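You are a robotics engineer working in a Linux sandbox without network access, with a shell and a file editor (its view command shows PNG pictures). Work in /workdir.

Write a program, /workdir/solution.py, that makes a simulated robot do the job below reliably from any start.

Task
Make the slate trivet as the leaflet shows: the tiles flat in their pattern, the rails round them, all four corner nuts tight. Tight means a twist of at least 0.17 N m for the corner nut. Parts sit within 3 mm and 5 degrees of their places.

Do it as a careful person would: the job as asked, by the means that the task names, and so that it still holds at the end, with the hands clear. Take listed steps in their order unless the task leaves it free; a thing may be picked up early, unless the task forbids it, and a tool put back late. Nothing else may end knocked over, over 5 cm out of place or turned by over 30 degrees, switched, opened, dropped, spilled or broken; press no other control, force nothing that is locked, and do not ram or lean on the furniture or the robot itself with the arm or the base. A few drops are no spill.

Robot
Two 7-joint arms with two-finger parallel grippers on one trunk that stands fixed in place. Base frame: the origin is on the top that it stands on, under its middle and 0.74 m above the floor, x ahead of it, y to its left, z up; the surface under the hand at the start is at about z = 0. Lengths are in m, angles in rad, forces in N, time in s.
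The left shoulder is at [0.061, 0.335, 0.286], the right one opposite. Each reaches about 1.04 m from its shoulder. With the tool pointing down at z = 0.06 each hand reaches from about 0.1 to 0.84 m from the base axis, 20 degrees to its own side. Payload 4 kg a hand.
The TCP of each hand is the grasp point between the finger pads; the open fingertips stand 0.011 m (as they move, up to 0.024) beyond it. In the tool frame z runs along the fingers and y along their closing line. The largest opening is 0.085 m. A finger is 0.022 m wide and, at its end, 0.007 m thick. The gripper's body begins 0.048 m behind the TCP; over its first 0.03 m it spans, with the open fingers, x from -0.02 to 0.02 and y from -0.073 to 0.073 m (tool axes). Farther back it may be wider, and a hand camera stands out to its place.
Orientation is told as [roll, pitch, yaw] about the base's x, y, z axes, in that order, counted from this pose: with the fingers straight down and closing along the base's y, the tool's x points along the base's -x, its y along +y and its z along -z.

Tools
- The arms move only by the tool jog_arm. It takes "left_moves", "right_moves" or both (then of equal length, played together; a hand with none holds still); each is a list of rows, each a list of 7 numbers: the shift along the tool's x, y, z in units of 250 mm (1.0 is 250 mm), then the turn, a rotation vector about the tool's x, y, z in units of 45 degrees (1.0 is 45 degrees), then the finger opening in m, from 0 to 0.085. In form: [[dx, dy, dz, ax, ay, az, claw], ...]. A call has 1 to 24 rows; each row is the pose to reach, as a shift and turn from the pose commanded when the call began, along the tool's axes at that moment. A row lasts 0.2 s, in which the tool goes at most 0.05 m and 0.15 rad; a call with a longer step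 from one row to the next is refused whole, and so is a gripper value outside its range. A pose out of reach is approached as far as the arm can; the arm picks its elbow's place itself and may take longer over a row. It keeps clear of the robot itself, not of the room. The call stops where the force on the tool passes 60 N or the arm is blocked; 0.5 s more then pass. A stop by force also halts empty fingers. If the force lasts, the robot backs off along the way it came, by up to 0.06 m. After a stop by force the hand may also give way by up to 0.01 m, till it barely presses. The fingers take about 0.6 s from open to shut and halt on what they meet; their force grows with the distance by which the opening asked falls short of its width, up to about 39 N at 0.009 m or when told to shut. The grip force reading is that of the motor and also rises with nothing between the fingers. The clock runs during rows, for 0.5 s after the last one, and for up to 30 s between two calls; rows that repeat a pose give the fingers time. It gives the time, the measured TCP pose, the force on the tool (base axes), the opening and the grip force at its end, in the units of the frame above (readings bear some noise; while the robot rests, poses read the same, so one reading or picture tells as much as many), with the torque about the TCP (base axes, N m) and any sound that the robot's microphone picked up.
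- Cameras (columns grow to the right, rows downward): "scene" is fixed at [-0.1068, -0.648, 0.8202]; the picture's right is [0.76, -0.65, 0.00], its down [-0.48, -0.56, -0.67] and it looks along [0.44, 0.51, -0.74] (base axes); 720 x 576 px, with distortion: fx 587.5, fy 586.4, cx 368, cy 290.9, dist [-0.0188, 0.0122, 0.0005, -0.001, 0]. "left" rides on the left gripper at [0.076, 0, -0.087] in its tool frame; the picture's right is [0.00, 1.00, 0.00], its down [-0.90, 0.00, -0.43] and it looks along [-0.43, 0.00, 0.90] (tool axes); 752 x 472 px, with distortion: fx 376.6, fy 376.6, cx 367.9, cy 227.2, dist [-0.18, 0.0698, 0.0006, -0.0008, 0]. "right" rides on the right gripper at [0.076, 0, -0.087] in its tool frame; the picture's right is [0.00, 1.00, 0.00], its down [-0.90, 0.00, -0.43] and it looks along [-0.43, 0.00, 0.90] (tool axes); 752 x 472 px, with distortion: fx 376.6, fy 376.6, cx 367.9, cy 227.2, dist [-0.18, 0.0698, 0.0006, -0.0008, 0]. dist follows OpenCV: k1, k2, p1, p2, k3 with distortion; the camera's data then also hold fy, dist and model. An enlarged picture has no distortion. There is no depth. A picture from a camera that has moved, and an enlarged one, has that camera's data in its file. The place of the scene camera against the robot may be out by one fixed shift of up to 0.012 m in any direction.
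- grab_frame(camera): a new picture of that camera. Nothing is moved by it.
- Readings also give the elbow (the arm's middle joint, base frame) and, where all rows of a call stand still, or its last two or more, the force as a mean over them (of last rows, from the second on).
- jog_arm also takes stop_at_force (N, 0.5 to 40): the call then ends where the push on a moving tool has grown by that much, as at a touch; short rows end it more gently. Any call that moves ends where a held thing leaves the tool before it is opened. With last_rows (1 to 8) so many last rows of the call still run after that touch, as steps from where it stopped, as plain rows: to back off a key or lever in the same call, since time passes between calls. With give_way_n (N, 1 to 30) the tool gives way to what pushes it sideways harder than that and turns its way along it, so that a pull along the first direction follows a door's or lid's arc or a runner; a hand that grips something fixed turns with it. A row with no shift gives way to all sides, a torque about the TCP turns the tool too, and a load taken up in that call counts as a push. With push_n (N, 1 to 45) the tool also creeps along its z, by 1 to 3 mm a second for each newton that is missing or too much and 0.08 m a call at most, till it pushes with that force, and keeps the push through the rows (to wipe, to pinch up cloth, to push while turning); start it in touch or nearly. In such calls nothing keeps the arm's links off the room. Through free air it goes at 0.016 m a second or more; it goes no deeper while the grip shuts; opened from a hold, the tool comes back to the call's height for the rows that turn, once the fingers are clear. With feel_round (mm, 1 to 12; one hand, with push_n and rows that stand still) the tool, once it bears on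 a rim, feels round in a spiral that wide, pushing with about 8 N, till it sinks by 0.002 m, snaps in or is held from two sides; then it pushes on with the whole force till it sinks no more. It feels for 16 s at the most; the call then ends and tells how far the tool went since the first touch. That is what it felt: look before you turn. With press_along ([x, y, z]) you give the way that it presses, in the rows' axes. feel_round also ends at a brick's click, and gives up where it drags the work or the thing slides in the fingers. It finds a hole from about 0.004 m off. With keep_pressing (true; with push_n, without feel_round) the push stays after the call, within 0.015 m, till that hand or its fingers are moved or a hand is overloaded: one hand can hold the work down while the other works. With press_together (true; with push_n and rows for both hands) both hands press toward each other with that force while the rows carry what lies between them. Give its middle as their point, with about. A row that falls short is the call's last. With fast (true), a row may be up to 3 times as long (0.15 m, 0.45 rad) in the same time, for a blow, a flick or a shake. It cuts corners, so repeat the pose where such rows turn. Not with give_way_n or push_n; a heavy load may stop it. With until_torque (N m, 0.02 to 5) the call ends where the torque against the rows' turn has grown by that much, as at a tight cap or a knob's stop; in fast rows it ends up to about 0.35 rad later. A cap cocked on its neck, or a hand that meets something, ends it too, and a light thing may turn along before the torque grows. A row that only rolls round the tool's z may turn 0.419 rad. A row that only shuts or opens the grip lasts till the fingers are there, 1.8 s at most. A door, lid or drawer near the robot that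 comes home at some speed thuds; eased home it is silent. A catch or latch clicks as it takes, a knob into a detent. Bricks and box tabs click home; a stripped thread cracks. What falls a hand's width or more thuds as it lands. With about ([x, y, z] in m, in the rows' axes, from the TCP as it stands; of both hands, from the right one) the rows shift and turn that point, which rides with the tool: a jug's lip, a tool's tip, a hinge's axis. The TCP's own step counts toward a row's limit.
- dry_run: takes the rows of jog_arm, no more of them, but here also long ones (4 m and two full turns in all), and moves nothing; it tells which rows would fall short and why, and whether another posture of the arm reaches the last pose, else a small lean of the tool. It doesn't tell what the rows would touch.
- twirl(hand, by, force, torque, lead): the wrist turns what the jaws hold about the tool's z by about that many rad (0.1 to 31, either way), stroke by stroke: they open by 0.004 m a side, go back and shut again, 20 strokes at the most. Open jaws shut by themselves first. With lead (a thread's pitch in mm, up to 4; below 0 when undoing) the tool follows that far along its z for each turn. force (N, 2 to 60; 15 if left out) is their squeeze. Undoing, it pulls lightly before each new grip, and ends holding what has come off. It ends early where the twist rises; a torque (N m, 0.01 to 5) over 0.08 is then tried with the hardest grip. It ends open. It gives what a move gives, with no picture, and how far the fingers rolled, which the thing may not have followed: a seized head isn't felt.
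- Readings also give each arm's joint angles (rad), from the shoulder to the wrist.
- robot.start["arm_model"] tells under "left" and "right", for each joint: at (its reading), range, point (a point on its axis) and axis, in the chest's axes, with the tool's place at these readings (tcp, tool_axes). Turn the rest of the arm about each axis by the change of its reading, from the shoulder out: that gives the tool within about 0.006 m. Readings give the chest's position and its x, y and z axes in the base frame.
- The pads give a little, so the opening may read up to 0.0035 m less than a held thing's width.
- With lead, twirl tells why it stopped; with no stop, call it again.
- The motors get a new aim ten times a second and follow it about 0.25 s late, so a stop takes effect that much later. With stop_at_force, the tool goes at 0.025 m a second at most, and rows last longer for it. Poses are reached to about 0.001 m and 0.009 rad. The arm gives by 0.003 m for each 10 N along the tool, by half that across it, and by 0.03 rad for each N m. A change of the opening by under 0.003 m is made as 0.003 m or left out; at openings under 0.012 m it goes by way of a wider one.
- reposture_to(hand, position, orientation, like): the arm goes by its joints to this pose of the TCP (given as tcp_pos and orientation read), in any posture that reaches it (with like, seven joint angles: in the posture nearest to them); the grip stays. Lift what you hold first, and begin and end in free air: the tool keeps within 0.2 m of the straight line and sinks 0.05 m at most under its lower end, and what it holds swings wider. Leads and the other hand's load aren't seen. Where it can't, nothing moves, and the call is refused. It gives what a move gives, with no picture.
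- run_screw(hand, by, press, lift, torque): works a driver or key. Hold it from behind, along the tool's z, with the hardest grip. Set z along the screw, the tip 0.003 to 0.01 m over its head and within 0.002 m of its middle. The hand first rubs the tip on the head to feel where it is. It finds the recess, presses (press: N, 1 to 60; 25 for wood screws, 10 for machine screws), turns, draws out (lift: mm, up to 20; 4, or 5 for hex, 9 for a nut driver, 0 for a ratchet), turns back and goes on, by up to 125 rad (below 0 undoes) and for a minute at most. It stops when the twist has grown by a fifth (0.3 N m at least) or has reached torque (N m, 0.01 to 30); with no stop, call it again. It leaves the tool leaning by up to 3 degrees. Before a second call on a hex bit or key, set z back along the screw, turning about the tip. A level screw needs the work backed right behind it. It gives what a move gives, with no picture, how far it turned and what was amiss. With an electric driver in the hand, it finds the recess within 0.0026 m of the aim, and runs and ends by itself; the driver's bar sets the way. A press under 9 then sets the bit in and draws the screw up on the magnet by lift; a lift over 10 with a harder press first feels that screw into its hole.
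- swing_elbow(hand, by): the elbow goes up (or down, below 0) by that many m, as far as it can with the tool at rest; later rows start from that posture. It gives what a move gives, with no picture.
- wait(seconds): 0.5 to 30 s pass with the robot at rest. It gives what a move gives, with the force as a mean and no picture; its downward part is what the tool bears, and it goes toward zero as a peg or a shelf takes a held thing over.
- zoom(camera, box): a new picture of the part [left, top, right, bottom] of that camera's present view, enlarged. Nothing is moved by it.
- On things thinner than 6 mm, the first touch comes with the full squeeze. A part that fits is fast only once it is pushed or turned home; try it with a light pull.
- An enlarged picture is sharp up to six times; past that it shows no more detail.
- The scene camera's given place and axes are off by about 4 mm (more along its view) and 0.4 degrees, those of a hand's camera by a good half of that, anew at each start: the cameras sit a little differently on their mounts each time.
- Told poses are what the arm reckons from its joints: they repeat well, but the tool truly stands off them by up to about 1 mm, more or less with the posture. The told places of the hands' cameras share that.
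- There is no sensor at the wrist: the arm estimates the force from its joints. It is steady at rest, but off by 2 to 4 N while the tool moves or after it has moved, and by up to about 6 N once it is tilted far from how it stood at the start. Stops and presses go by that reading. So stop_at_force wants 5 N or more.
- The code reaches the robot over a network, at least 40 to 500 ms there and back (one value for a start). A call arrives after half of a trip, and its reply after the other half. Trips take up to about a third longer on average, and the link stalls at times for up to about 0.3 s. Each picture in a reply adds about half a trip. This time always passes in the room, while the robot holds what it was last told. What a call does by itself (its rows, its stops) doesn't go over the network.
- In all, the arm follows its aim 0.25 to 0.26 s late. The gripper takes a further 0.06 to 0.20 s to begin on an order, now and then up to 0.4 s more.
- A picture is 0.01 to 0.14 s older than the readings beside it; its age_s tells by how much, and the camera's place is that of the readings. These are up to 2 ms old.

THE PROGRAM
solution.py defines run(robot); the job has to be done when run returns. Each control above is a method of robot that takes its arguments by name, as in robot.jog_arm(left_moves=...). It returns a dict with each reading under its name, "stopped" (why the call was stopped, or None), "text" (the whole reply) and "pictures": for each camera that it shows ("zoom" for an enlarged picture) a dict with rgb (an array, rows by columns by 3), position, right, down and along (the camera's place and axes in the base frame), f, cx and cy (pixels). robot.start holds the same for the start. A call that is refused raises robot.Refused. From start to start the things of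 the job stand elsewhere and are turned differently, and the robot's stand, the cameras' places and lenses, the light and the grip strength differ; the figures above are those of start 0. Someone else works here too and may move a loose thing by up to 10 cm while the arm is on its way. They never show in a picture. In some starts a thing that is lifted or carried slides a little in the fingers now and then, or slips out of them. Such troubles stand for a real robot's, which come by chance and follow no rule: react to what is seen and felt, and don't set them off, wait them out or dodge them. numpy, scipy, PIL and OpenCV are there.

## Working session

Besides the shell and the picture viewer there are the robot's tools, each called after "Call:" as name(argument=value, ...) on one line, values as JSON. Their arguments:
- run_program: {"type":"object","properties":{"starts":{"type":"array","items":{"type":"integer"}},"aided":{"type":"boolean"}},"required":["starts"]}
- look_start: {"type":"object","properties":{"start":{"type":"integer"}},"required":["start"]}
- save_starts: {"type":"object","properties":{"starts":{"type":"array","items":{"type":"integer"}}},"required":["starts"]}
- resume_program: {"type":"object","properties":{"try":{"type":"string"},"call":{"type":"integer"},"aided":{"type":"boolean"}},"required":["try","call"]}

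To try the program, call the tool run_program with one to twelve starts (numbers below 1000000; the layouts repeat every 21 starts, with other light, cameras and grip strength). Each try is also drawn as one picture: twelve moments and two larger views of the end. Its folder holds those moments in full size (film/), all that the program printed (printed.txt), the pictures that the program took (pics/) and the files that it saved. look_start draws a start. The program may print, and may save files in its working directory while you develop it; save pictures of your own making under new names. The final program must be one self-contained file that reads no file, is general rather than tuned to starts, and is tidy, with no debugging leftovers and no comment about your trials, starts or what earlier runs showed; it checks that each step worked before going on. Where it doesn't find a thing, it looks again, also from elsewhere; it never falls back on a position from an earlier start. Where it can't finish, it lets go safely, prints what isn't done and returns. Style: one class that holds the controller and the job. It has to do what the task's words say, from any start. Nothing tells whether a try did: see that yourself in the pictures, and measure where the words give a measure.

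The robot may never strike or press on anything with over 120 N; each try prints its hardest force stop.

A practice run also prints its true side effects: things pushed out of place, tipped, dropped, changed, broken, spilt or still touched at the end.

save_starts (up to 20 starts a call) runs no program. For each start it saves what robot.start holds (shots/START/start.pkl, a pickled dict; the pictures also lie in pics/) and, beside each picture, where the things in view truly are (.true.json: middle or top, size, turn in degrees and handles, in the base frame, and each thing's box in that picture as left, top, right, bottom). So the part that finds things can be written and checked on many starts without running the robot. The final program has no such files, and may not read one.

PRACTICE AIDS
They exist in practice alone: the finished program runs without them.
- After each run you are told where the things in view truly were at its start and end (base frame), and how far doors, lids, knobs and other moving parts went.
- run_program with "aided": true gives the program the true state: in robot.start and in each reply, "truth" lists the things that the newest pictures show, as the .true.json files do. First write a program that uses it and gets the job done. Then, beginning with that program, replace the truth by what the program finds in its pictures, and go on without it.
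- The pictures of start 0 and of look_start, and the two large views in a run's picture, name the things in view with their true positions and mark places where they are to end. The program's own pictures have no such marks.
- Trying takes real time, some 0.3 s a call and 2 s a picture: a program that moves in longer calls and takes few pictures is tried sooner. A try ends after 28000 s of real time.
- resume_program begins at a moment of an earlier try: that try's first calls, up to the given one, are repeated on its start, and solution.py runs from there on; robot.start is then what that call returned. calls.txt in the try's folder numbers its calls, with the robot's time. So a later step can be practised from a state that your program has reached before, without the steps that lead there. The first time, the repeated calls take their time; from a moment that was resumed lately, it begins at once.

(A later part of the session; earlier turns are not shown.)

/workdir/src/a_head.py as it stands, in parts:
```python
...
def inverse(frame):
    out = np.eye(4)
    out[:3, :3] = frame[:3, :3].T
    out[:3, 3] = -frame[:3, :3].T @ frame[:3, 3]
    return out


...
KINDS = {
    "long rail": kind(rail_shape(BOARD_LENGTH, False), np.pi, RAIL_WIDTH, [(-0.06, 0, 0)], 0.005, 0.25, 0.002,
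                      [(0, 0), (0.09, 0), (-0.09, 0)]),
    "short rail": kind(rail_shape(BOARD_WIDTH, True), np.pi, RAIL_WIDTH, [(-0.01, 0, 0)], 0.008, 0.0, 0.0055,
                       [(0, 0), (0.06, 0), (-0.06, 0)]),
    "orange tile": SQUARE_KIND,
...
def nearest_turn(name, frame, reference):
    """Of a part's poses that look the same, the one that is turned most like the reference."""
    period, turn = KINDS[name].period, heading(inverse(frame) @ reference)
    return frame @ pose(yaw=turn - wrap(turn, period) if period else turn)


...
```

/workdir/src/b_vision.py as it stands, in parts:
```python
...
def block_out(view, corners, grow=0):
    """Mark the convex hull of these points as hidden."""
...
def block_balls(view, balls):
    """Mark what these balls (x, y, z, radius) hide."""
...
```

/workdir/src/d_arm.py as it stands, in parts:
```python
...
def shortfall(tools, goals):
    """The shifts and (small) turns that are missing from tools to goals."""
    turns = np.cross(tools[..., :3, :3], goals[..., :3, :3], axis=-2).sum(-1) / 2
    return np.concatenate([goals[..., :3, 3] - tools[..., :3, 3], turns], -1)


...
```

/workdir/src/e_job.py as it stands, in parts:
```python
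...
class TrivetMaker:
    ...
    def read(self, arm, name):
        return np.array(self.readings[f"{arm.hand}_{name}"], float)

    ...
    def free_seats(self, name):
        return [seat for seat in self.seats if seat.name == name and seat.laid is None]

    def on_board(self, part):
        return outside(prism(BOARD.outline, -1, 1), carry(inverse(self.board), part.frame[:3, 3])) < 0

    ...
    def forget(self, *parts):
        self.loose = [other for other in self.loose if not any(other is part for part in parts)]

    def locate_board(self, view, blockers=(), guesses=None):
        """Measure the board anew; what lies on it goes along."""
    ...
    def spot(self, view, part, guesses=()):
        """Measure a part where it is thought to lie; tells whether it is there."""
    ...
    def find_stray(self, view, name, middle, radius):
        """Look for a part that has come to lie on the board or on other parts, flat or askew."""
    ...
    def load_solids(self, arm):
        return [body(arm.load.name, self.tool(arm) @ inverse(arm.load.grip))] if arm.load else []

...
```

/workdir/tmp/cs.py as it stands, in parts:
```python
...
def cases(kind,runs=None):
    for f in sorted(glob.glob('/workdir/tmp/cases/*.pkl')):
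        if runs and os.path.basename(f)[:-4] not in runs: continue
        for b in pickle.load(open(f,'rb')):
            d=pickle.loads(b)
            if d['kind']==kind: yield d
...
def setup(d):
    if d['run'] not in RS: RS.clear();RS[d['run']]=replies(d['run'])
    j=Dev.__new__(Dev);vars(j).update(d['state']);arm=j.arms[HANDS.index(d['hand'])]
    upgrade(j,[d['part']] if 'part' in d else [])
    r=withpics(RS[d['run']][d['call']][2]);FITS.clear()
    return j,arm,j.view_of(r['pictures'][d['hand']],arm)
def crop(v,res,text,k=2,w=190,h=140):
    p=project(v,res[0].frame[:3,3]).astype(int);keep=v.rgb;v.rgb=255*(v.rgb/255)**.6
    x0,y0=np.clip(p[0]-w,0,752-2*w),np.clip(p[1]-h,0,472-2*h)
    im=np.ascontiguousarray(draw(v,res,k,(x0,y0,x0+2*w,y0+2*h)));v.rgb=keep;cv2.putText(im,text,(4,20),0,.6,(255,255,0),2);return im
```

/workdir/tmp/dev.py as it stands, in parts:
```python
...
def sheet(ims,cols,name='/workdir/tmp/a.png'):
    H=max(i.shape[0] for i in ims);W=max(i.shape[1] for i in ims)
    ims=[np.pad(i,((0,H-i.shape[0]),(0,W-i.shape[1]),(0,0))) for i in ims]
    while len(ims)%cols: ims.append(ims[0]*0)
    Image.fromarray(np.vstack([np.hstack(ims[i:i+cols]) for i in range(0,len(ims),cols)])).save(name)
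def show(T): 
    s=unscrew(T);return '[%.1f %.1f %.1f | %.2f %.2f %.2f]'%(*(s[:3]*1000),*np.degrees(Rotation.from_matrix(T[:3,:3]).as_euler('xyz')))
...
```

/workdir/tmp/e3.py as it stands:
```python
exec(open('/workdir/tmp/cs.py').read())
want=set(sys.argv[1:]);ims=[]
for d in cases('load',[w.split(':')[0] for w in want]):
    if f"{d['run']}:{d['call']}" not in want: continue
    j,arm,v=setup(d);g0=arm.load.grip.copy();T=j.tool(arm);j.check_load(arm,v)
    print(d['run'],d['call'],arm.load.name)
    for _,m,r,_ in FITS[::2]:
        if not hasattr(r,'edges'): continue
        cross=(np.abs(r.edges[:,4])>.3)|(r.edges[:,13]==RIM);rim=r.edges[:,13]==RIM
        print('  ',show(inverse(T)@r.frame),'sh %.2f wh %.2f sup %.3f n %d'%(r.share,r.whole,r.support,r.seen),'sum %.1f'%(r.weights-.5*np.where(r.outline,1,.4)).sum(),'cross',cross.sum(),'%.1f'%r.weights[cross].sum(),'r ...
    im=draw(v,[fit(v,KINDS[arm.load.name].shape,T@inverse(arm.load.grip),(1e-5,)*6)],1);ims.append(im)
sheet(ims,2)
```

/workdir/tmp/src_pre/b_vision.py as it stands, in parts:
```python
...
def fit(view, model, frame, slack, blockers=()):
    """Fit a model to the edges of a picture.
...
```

```bash
cd /workdir && python tmp/e3.py 21_15:50 21_13:74 21_15:408 21_15:63 2>&1 | head -5; sed -i "s/,'sum %.1f'.*$/,'ev %.1f'%((r.support-.35)*r.seen))/" tmp/e3.py;  python tmp/e3.py 21_15:50 21_13:74 21_15:408 21_15:63; python tmp/rp.py 21_15 48 70; head -12 runs/021_start15/printed.txt
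```

```text
21_13 74 long rail
Traceback (most recent call last):
  File "/workdir/tmp/e3.py", line 10, in <module>
    print('  ',show(inverse(T)@r.frame),'sh %.2f wh %.2f sup %.3f n %d'%(r.share,r.whole,r.support,r.seen),'sum %.1f'%(r.weights-.5*np.where(r.outline,1,.4)).sum(),'cross',cross.sum(),'%.1f'%r.weights[cross].sum(),'rim',rim.sum(),'%.1f'%r.weights[rim].sum())
                                                                                                                       ^^^^^^^^^
21_13 74 long rail
   [-1.0 -0.9 0.3 | 0.02 0.22 -0.19] sh 0.90 wh 0.61 sup 0.622 n 50 ev 13.6
   [-1.5 -1.0 1.4 | 0.09 1.50 -0.09] sh 0.98 wh 0.62 sup 0.721 n 50 ev 18.6
   [-1.5 -1.0 1.5 | 0.09 1.51 -0.10] sh 0.98 wh 0.62 sup 0.727 n 50 ev 18.8
   [-30.4 -0.9 3.1 | 0.03 -0.22 0.18] sh 0.82 wh 0.60 sup 0.539 n 45 ev 8.5
   [-11.2 -1.0 1.7 | 0.08 1.42 -0.09] sh 0.92 wh 0.66 sup 0.551 n 52 ev 10.5
   [-13.8 -1.0 1.6 | 0.08 1.43 -0.07] sh 0.86 wh 0.65 sup 0.542 n 50 ev 9.6
   [-1.5 -1.0 1.5 | 0.10 1.48 -0.10] sh 0.98 wh 0.62 sup 0.726 n 50 ev 18.8
   [-1.4 -1.0 1.4 | 0.09 1.49 -0.09] sh 0.98 wh 0.62 sup 0.722 n 50 ev 18.6
   [4.5 -1.0 1.2 | 0.07 1.42 -0.09] sh 0.92 wh 0.60 sup 0.611 n 50 ev 13.0
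   [14.8 -1.0 0.9 | 0.05 1.54 -0.05] sh 0.88 wh 0.45 sup 0.630 n 40 ev 11.2
   [17.6 -1.0 0.8 | 0.03 1.49 -0.06] sh 0.83 wh 0.47 sup 0.614 n 42 ev 11.1
   [24.0 -1.4 3.5 | 0.04 -0.34 -0.32] sh 0.89 wh 0.38 sup 0.725 n 37 ev 13.9
21_15 50 long rail
   [-0.3 0.4 -0.3 | -0.00 0.30 0.35] sh 0.88 wh 0.61 sup 0.571 n 51 ev 11.3
   [-1.1 0.7 1.8 | -0.00 2.85 0.10] sh 1.00 wh 0.69 sup 0.805 n 56 ev 25.5
   [-1.1 0.7 1.9 | 0.00 2.86 0.09] sh 1.00 wh 0.67 sup 0.805 n 54 ev 24.6
   [-28.8 0.8 2.1 | -0.03 4.08 0.37] sh 0.76 wh 0.72 sup 0.557 n 51 ev 10.6
   [-15.9 0.7 2.7 | -0.00 2.77 0.10] sh 0.90 wh 0.68 sup 0.643 n 52 ev 15.2
   [-12.4 0.7 2.4 | -0.01 2.83 0.11] sh 0.89 wh 0.70 sup 0.701 n 54 ev 19.0
   [-1.0 0.7 1.8 | -0.00 2.81 0.10] sh 1.00 wh 0.69 sup 0.802 n 56 ev 25.3
   [-1.1 0.7 1.8 | -0.00 2.88 0.10] sh 1.00 wh 0.68 sup 0.799 n 54 ev 24.3
   [4.2 0.7 1.6 | 0.00 2.87 0.09] sh 0.89 wh 0.65 sup 0.725 n 53 ev 19.9
   [9.7 0.7 1.3 | -0.01 2.83 0.10] sh 0.94 wh 0.57 sup 0.773 n 47 ev 19.9
   [18.0 0.7 1.0 | -0.01 2.75 0.10] sh 0.90 wh 0.48 sup 0.817 n 41 ev 19.1
   [24.0 1.0 2.9 | -0.02 1.28 0.28] sh 0.93 wh 0.44 sup 0.762 n 42 ev 17.3
21_15 63 long rail
   [-0.2 1.2 -0.5 | -0.00 0.22 0.05] sh 0.94 wh 0.63 sup 0.717 n 52 ev 19.1
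   [-0.6 1.1 0.4 | 0.03 1.47 0.17] sh 1.00 wh 0.65 sup 0.741 n 54 ev 21.1
   [-0.6 1.0 0.5 | 0.03 1.50 0.18] sh 1.00 wh 0.65 sup 0.740 n 54 ev 21.1
   [-29.2 1.1 0.3 | -0.02 0.05 0.14] sh 0.84 wh 0.58 sup 0.488 n 45 ev 6.2
   [-17.9 1.0 0.9 | 0.02 1.15 0.19] sh 0.82 wh 0.63 sup 0.501 n 49 ev 7.4
   [-12.7 1.0 0.7 | 0.02 1.21 0.17] sh 0.85 wh 0.67 sup 0.529 n 53 ev 9.5
   [-0.5 1.1 0.1 | 0.02 1.19 0.13] sh 1.00 wh 0.65 sup 0.733 n 54 ev 20.7
   [-0.5 1.1 0.1 | 0.02 1.12 0.14] sh 1.00 wh 0.64 sup 0.739 n 53 ev 20.6
   [6.3 1.1 0.1 | 0.02 1.17 0.14] sh 0.92 wh 0.61 sup 0.615 n 52 ev 13.8
   [10.7 1.1 -0.0 | 0.00 0.96 0.13] sh 0.93 wh 0.51 sup 0.657 n 44 ev 13.5
   [15.2 0.7 2.9 | -0.01 -0.21 -0.02] sh 0.89 wh 0.48 sup 0.652 n 46 ev 13.9
   [24.0 0.7 2.8 | -0.02 -0.08 0.02] sh 0.88 wh 0.41 sup 0.696 n 41 ev 14.2
21_15 408 short rail
   [-0.4 -0.1 1.9 | -0.00 0.48 -0.56] sh 0.78 wh 0.86 sup 0.515 n 72 ev 11.9
   [-1.4 -0.2 3.0 | 0.01 2.93 -0.22] sh 1.00 wh 0.86 sup 0.764 n 72 ev 29.8
   [-1.3 -0.2 3.0 | 0.00 2.94 -0.22] sh 1.00 wh 0.86 sup 0.758 n 72 ev 29.4
   [-19.2 -0.2 4.5 | 0.00 3.20 -0.17] sh 0.84 wh 0.81 sup 0.567 n 68 ev 14.7
   [-19.2 -0.2 4.3 | -0.00 3.19 -0.21] sh 0.79 wh 0.81 sup 0.530 n 68 ev 12.2
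   [-11.9 -0.1 3.5 | -0.00 2.92 -0.25] sh 0.82 wh 0.81 sup 0.591 n 68 ev 16.4
   [-1.0 -0.2 2.9 | 0.01 2.86 -0.23] sh 1.00 wh 0.86 sup 0.746 n 72 ev 28.5
   [-1.0 -0.2 2.9 | 0.01 2.85 -0.22] sh 1.00 wh 0.86 sup 0.747 n 72 ev 28.6
   [-1.3 -0.2 3.0 | 0.00 2.95 -0.22] sh 0.99 wh 0.86 sup 0.767 n 72 ev 30.0
   [-1.0 -0.2 3.2 | 0.00 2.68 -0.22] sh 1.00 wh 0.86 sup 0.727 n 72 ev 27.1
   [21.8 -0.4 2.4 | 0.02 4.06 -0.10] sh 0.98 wh 0.62 sup 0.718 n 52 ev 19.1
   [23.1 -0.4 2.2 | 0.02 3.74 -0.11] sh 0.98 wh 0.60 sup 0.709 n 50 ev 17.9
48 137.4 jog_ r 1  [412.7 74.7 28.7 | -0.00 -0.11 -7.96] op 0.0260 gf 25 F [-0.8 -0.9  2.1] Tz 0.33  
49 139.2 jog_ r 5  [393.9 -4.3 93.1 | 0.17 -0.00 -0.29] op 0.0260 gf 25 F [-0.6 -0.3  1. ] Tz 0.05  
50 139.2 grab r 0  [393.9 -4.3 93.1 | 0.17 -0.00 -0.29] op 0.0260 gf 25 F [-0.6 -0.3  1. ] Tz 0.05  ['069_right.png']
51 140.8 jog_ r 1  [393.3 -5.8 81.7 | 0.29 -0.40 0.23] op 0.0260 gf 25 F [-0.3 -1.5  0.1] Tz 0.23  
52 141.9 jog_ r 2  [394.3 -4.3 81.5 | 0.23 -0.11 -0.11] op 0.0260 gf 25 F [ 0.5 -1.8  0.5] Tz -0.07  
53 144.2 jog_ r 7 {'stop_at_force': 8} [394.7 -3.7 50.3 | -0.00 -0.57 -0.11] op 0.0260 gf 25 F [-1.1 -4.3  2.3] Tz 0.09  
54 145.9 jog_ r 1  [394.5 -3.5 49.9 | 0.52 -0.29 -0.11] op 0.0332 gf 0 F [-0.6 -2.   1. ] Tz 0.18  
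55 147.1 jog_ r 2  [394.5 -3.6 120.2 | 0.63 -0.40 -0.23] op 0.0332 gf 0 F [-0.5 -1.4  0. ] Tz 0.06  
56 147.1 grab r 0  [394.5 -3.6 120.2 | 0.63 -0.40 -0.23] op 0.0332 gf 0 F [-0.5 -1.4  0. ] Tz 0.06  ['076_right.png']
57 149.2 jog_ r 4  [440.0 142.4 98.3 | -0.23 0.29 4.81] op 0.0560 gf 0 F [ 0.3 -0.5  0.9] Tz 0.03  
58 149.2 grab r 0  [440.0 142.4 98.3 | -0.23 0.29 4.81] op 0.0560 gf 0 F [ 0.3 -0.5  0.9] Tz 0.03  ['078_right.png']
59 151.7 jog_ r 2  [441.1 143.0 50.6 | 0.00 0.06 4.81] op 0.0420 gf 0 F [-1.  -2.2  1.5] Tz 0.01  
60 153.5 jog_ r 5 {'stop_at_force': 8} [441.4 142.6 28.7 | 0.00 0.06 4.81] op 0.0420 gf 0 F [-2.1 -1.4  0.2] Tz 0.12  
61 154.9 jog_ r 1  [441.3 142.4 28.4 | 0.00 0.06 4.81] op 0.0260 gf 25 F [-2.4 -1.5  0.3] Tz 0.12  
62 157.9 jog_ r 11  [394.0 -170.4 91.9 | 0.52 0.00 0.17] op 0.0260 gf 25 F [-1.7  0.5  0.1] Tz 0.20  
63 157.9 grab r 0  [394.0 -170.4 91.9 | 0.52 0.00 0.17] op 0.0260 gf 25 F [-1.7  0.5  0.1] Tz 0.20  ['084_right.png']
64 159.5 jog_ r 1  [392.1 -171.0 82.0 | -0.11 0.00 -0.29] op 0.0260 gf 24 F [-1.5 -0.7 -0.2] Tz 0.12  
65 160.7 jog_ r 2  [392.7 -170.6 82.5 | 0.00 0.00 -0.29] op 0.0260 gf 25 F [-1.6 -1.5  0.1] Tz 0.16  
66 162.9 jog_ r 7 {'stop_at_force': 8} [392.7 -170.9 50.8 | 0.00 0.00 -0.29] op 0.0260 gf 24 F [-1.  -1.4  1. ] Tz 0.07  
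67 164.1 jog_ r 1  [393.0 -170.9 51.1 | 0.00 0.00 -0.29] op 0.0332 gf 0 F [-0.8 -1.4  1.6] Tz 0.09  
68 165.4 jog_ r 2  [393.1 -171.0 121.2 | 0.00 -0.23 -0.29] op 0.0332 gf 0 F [-1.4 -1.4  0.7] Tz -0.04  
69 165.4 grab r 0  [393.1 -171.0 121.2 | 0.00 -0.23 -0.29] op 0.0332 gf 0 F [-1.4 -1.4  0.7] Tz -0.04  ['091_right.png']
70 169.6 jog_ l 14  [374.9 380.3 372.9 | 0.00 -0.17 -102.27] op 0.0852 gf 0 F [ 1.2 -0.6 -0.5] Tz 0.00  
  147.1 s  [56] long rail laid, 1.3 mm and 0.1 degrees off
  165.4 s  [69] long rail laid, 0.8 mm and 0.2 degrees off
  180.0 s  [76] the orange tile slipped out of the right hand
  202.6 s  [92] orange tile laid, 0.9 mm and 0.8 degrees off
  227.0 s  [109] orange tile laid, 0.7 mm and 0.6 degrees off
  259.8 s  [129] green tile laid, 1.0 mm and 0.4 degrees off
  308.1 s  [156] green tile laid, 0.5 mm and 0.2 degrees off
  336.7 s  [174] beige tile laid, 0.2 mm and 0.1 degrees off
  336.7 s  [174] the right hand has no clear way
  363.6 s  [183] the beige tile slipped out of the right hand
  398.9 s  [206] beige tile laid, 0.9 mm and 0.2 degrees off
  458.1 s  [240] beige tile laid, 1.0 mm and 0.2 degrees off
```

```bash
cd /workdir && cat > tmp/e_stray.py <<'E'
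exec(open('/workdir/tmp/cs.py').read())
import copy
ims=[];n=0;ok=0
for k,d in enumerate(cases('spot',sys.argv[1:])):
    if k%5: continue
    j,arm,v=setup(d);p=d['part']
    if not j.on_board(p) or not j.spot(v,p,d['guesses']): continue
    j.forget(p);before=len(j.loose);t=time.time();block_balls(v,j.stand)
    fs=j.free_seats;j.free_seats=lambda name:[]
    j.find_stray(v,p.name,p.frame[:2,3]+(.03,.02),.2);n+=1
    tag=f"{d['run']}:{d['call']} {p.name}"
    if len(j.loose)>before:
        q=j.loose[-1];e=shortfall(nearest_turn(p.name,q.frame,p.frame),p.frame)
        if np.linalg.norm(e[:3])<.003: ok+=1;continue
        print(tag,'WRONG',show(inverse(j.board)@q.frame),show(inverse(j.board)@p.frame),'%.1fs'%(time.time()-t),flush=True)
        ims.append(crop(v,[fit(v,KINDS[p.name].shape,q.frame,(1e-5,)*6)],tag,1,250,200))
    else:
        print(tag,'missed',show(inverse(j.board)@p.frame),'%.1fs'%(time.time()-t),flush=True)
        ims.append(crop(v,[fit(v,KINDS[p.name].shape,p.frame,(1e-5,)*6)],tag+' miss',1,250,200))
print(ok,n);sheet(ims[:12],3)
E
time python tmp/e_stray.py
```

```text
21_0:221 beige tile WRONG [39.1 40.1 12.0 | -0.00 0.00 179.89] [-46.7 -47.0 -0.2 | 0.00 -0.00 -0.36] 1.9s
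21_0:376 black tile missed [89.0 36.3 0.0 | 0.00 -0.00 0.12] 1.0s
21_0:409 black tile missed [89.2 36.4 -0.0 | -0.04 -0.03 0.44] 1.0s
21_0:537 nut WRONG [125.1 85.0 16.0 | 0.00 0.00 -88.20] [124.2 82.4 22.0 | 0.00 -0.00 -0.00] 0.8s
21_11:296 black tile WRONG [87.3 31.9 13.8 | 13.34 14.46 1.81] [88.5 33.6 0.0 | -0.00 -0.00 0.28] 0.9s
21_15:308 black tile missed [-89.6 -34.1 0.0 | -0.00 0.00 -179.66] 1.2s
21_15:399 black tile WRONG [93.1 42.5 13.2 | 4.83 2.14 -1.22] [90.6 36.5 -0.1 | 0.04 -0.01 -0.36] 1.0s
21_18:63 long rail WRONG [11.4 -83.7 0.0 | -0.00 -0.00 -0.48] [-0.4 -83.4 -0.0 | 0.00 -0.00 179.67] 2.2s
21_18:261 black tile WRONG [-109.8 -38.4 9.2 | -6.97 -1.78 -0.60] [-109.1 -33.9 0.0 | 0.00 -0.00 179.99] 1.5s
21_18:565 nut WRONG [180.5 -278.4 -19.1 | 0.09 0.08 -138.36] [124.7 -83.3 22.0 | -0.00 -0.00 -0.00] 1.0s
21_20:176 beige tile WRONG [-43.5 46.6 7.3 | 19.84 0.24 -90.38] [-45.8 47.4 0.1 | -0.00 0.00 -90.22] 1.2s
21_20:580 nut WRONG [122.2 -85.2 16.0 | -0.00 -0.00 -130.52] [124.6 -84.2 22.0 | 0.00 -0.00 -0.00] 1.3s
21_4:161 beige tile WRONG [49.1 48.7 13.5 | -2.82 5.38 179.87] [46.9 47.3 -0.0 | 0.00 -0.00 179.62] 1.2s
21_5:212 beige tile WRONG [33.9 -49.1 12.0 | 0.00 0.00 90.09] [-46.4 -47.1 -1.2 | 0.02 -0.29 0.08] 1.2s
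21_5:787 nut WRONG [-125.2 -80.3 16.0 | -0.00 -0.00 -174.39] [-126.3 -82.6 22.0 | 0.00 -0.00 180.00] 0.7s
21_5:875 black tile WRONG [85.3 39.0 12.7 | 1.98 -1.87 0.48] [89.7 35.8 0.1 | -0.21 -0.21 -0.13] 1.0s
21_8:307 black tile missed [88.9 35.7 0.0 | 0.00 -0.00 0.50] 1.0s
21_9:118 green tile WRONG [-35.4 -2.5 7.3 | 12.10 -8.62 -48.68] [-35.5 0.2 0.2 | -0.00 0.00 -135.05] 0.8s
21_9:255 black tile missed [-89.4 -34.0 -0.0 | 0.00 -0.00 179.95] 1.2s
21_9:286 black tile missed [87.8 34.7 -0.4 | 0.04 -0.03 0.58] 1.2s
59 79
real	1m56.079s
user	2m55.916s
sys	0m1.742s
```

```bash
cd /workdir && cat > tmp/e_stray2.py <<'E'
# false alarms: survey pictures of the runs, every kind that is still wanted
exec(open('/workdir/tmp/cs.py').read())
ims=[];n=0
for kind_,every in (('inspect',3),('load',9)):
  for k,d in enumerate(cases(kind_,sys.argv[1:])):
    if k%every: continue
    j,arm,v=setup(d);block_balls(v,j.stand)
    if arm.load: block_out(v,j.load_solids(arm)[0].corners,3);j.locate_board(v,j.load_solids(arm))
    for name in KINDS:
        if not j.free_seats(name): continue
        before=len(j.loose);t=time.time();j.find_stray(v,name,j.board[:2,3],.2);n+=1
        if len(j.loose)>before:
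            q=j.loose.pop();tag=f"{d['run']}:{d['call']} {name}";print(tag,show(inverse(j.board)@q.frame),'%.1fs'%(time.time()-t),flush=True)
            ims.append(crop(v,[fit(v,KINDS[name].shape,q.frame,(1e-5,)*6)],tag,1,250,200))
print(n);sheet(ims[:12],3,'tmp/b.png')
E
time python tmp/e_stray2.py
```

```text
21_0:358 nut [-113.2 48.4 9.9 | 53.00 -0.05 -87.30] 1.3s
21_18:365 nut [-114.4 50.7 8.4 | 40.66 31.52 -120.86] 1.2s
21_5:404 nut [112.7 -44.9 9.7 | -2.36 -50.25 -174.54] 1.3s
21_5:555 short rail [30.3 82.9 16.0 | -0.00 0.00 -0.20] 1.4s
21_8:389 nut [-114.2 -57.1 7.4 | 50.58 0.01 -91.25] 1.6s
21_13:136 nut [-35.0 42.4 11.9 | 30.27 15.22 -118.21] 1.5s
21_18:254 short rail [-37.3 -87.1 16.0 | -0.00 0.00 0.02] 1.5s
21_2:227 beige tile [58.0 -42.2 12.0 | -0.00 0.00 90.05] 1.2s
21_2:227 grey tile [163.1 189.8 -5.5 | 0.31 0.07 4.49] 0.8s
21_20:99 orange tile [-2.2 -30.2 12.0 | -0.00 -0.00 -44.86] 0.7s
21_20:326 short rail [37.8 -88.7 16.0 | 0.00 0.00 -0.06] 1.4s
21_4:190 beige tile [-53.9 -48.8 12.0 | 0.00 0.00 -0.52] 1.5s
21_4:190 nut [-84.6 -61.1 10.9 | 20.42 -33.01 -92.87] 1.1s
21_5:375 nut [83.0 -6.4 6.9 | -29.20 -15.22 -170.58] 1.1s
21_7:305 beige tile [-54.0 47.8 12.0 | 0.00 -0.00 -90.36] 1.4s
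21_8:108 short rail [5.4 76.5 16.0 | 0.00 -0.00 -0.19] 2.7s
21_8:108 nut [-30.4 64.8 9.1 | 0.01 48.78 -84.51] 1.1s
21_8:360 nut [-85.2 2.6 7.2 | -3.25 -29.35 -83.82] 1.3s
21_9:201 beige tile [52.5 -48.5 12.0 | 0.00 0.00 89.90] 1.3s
123
real	2m18.015s
user	3m57.566s
sys	0m2.348s
```

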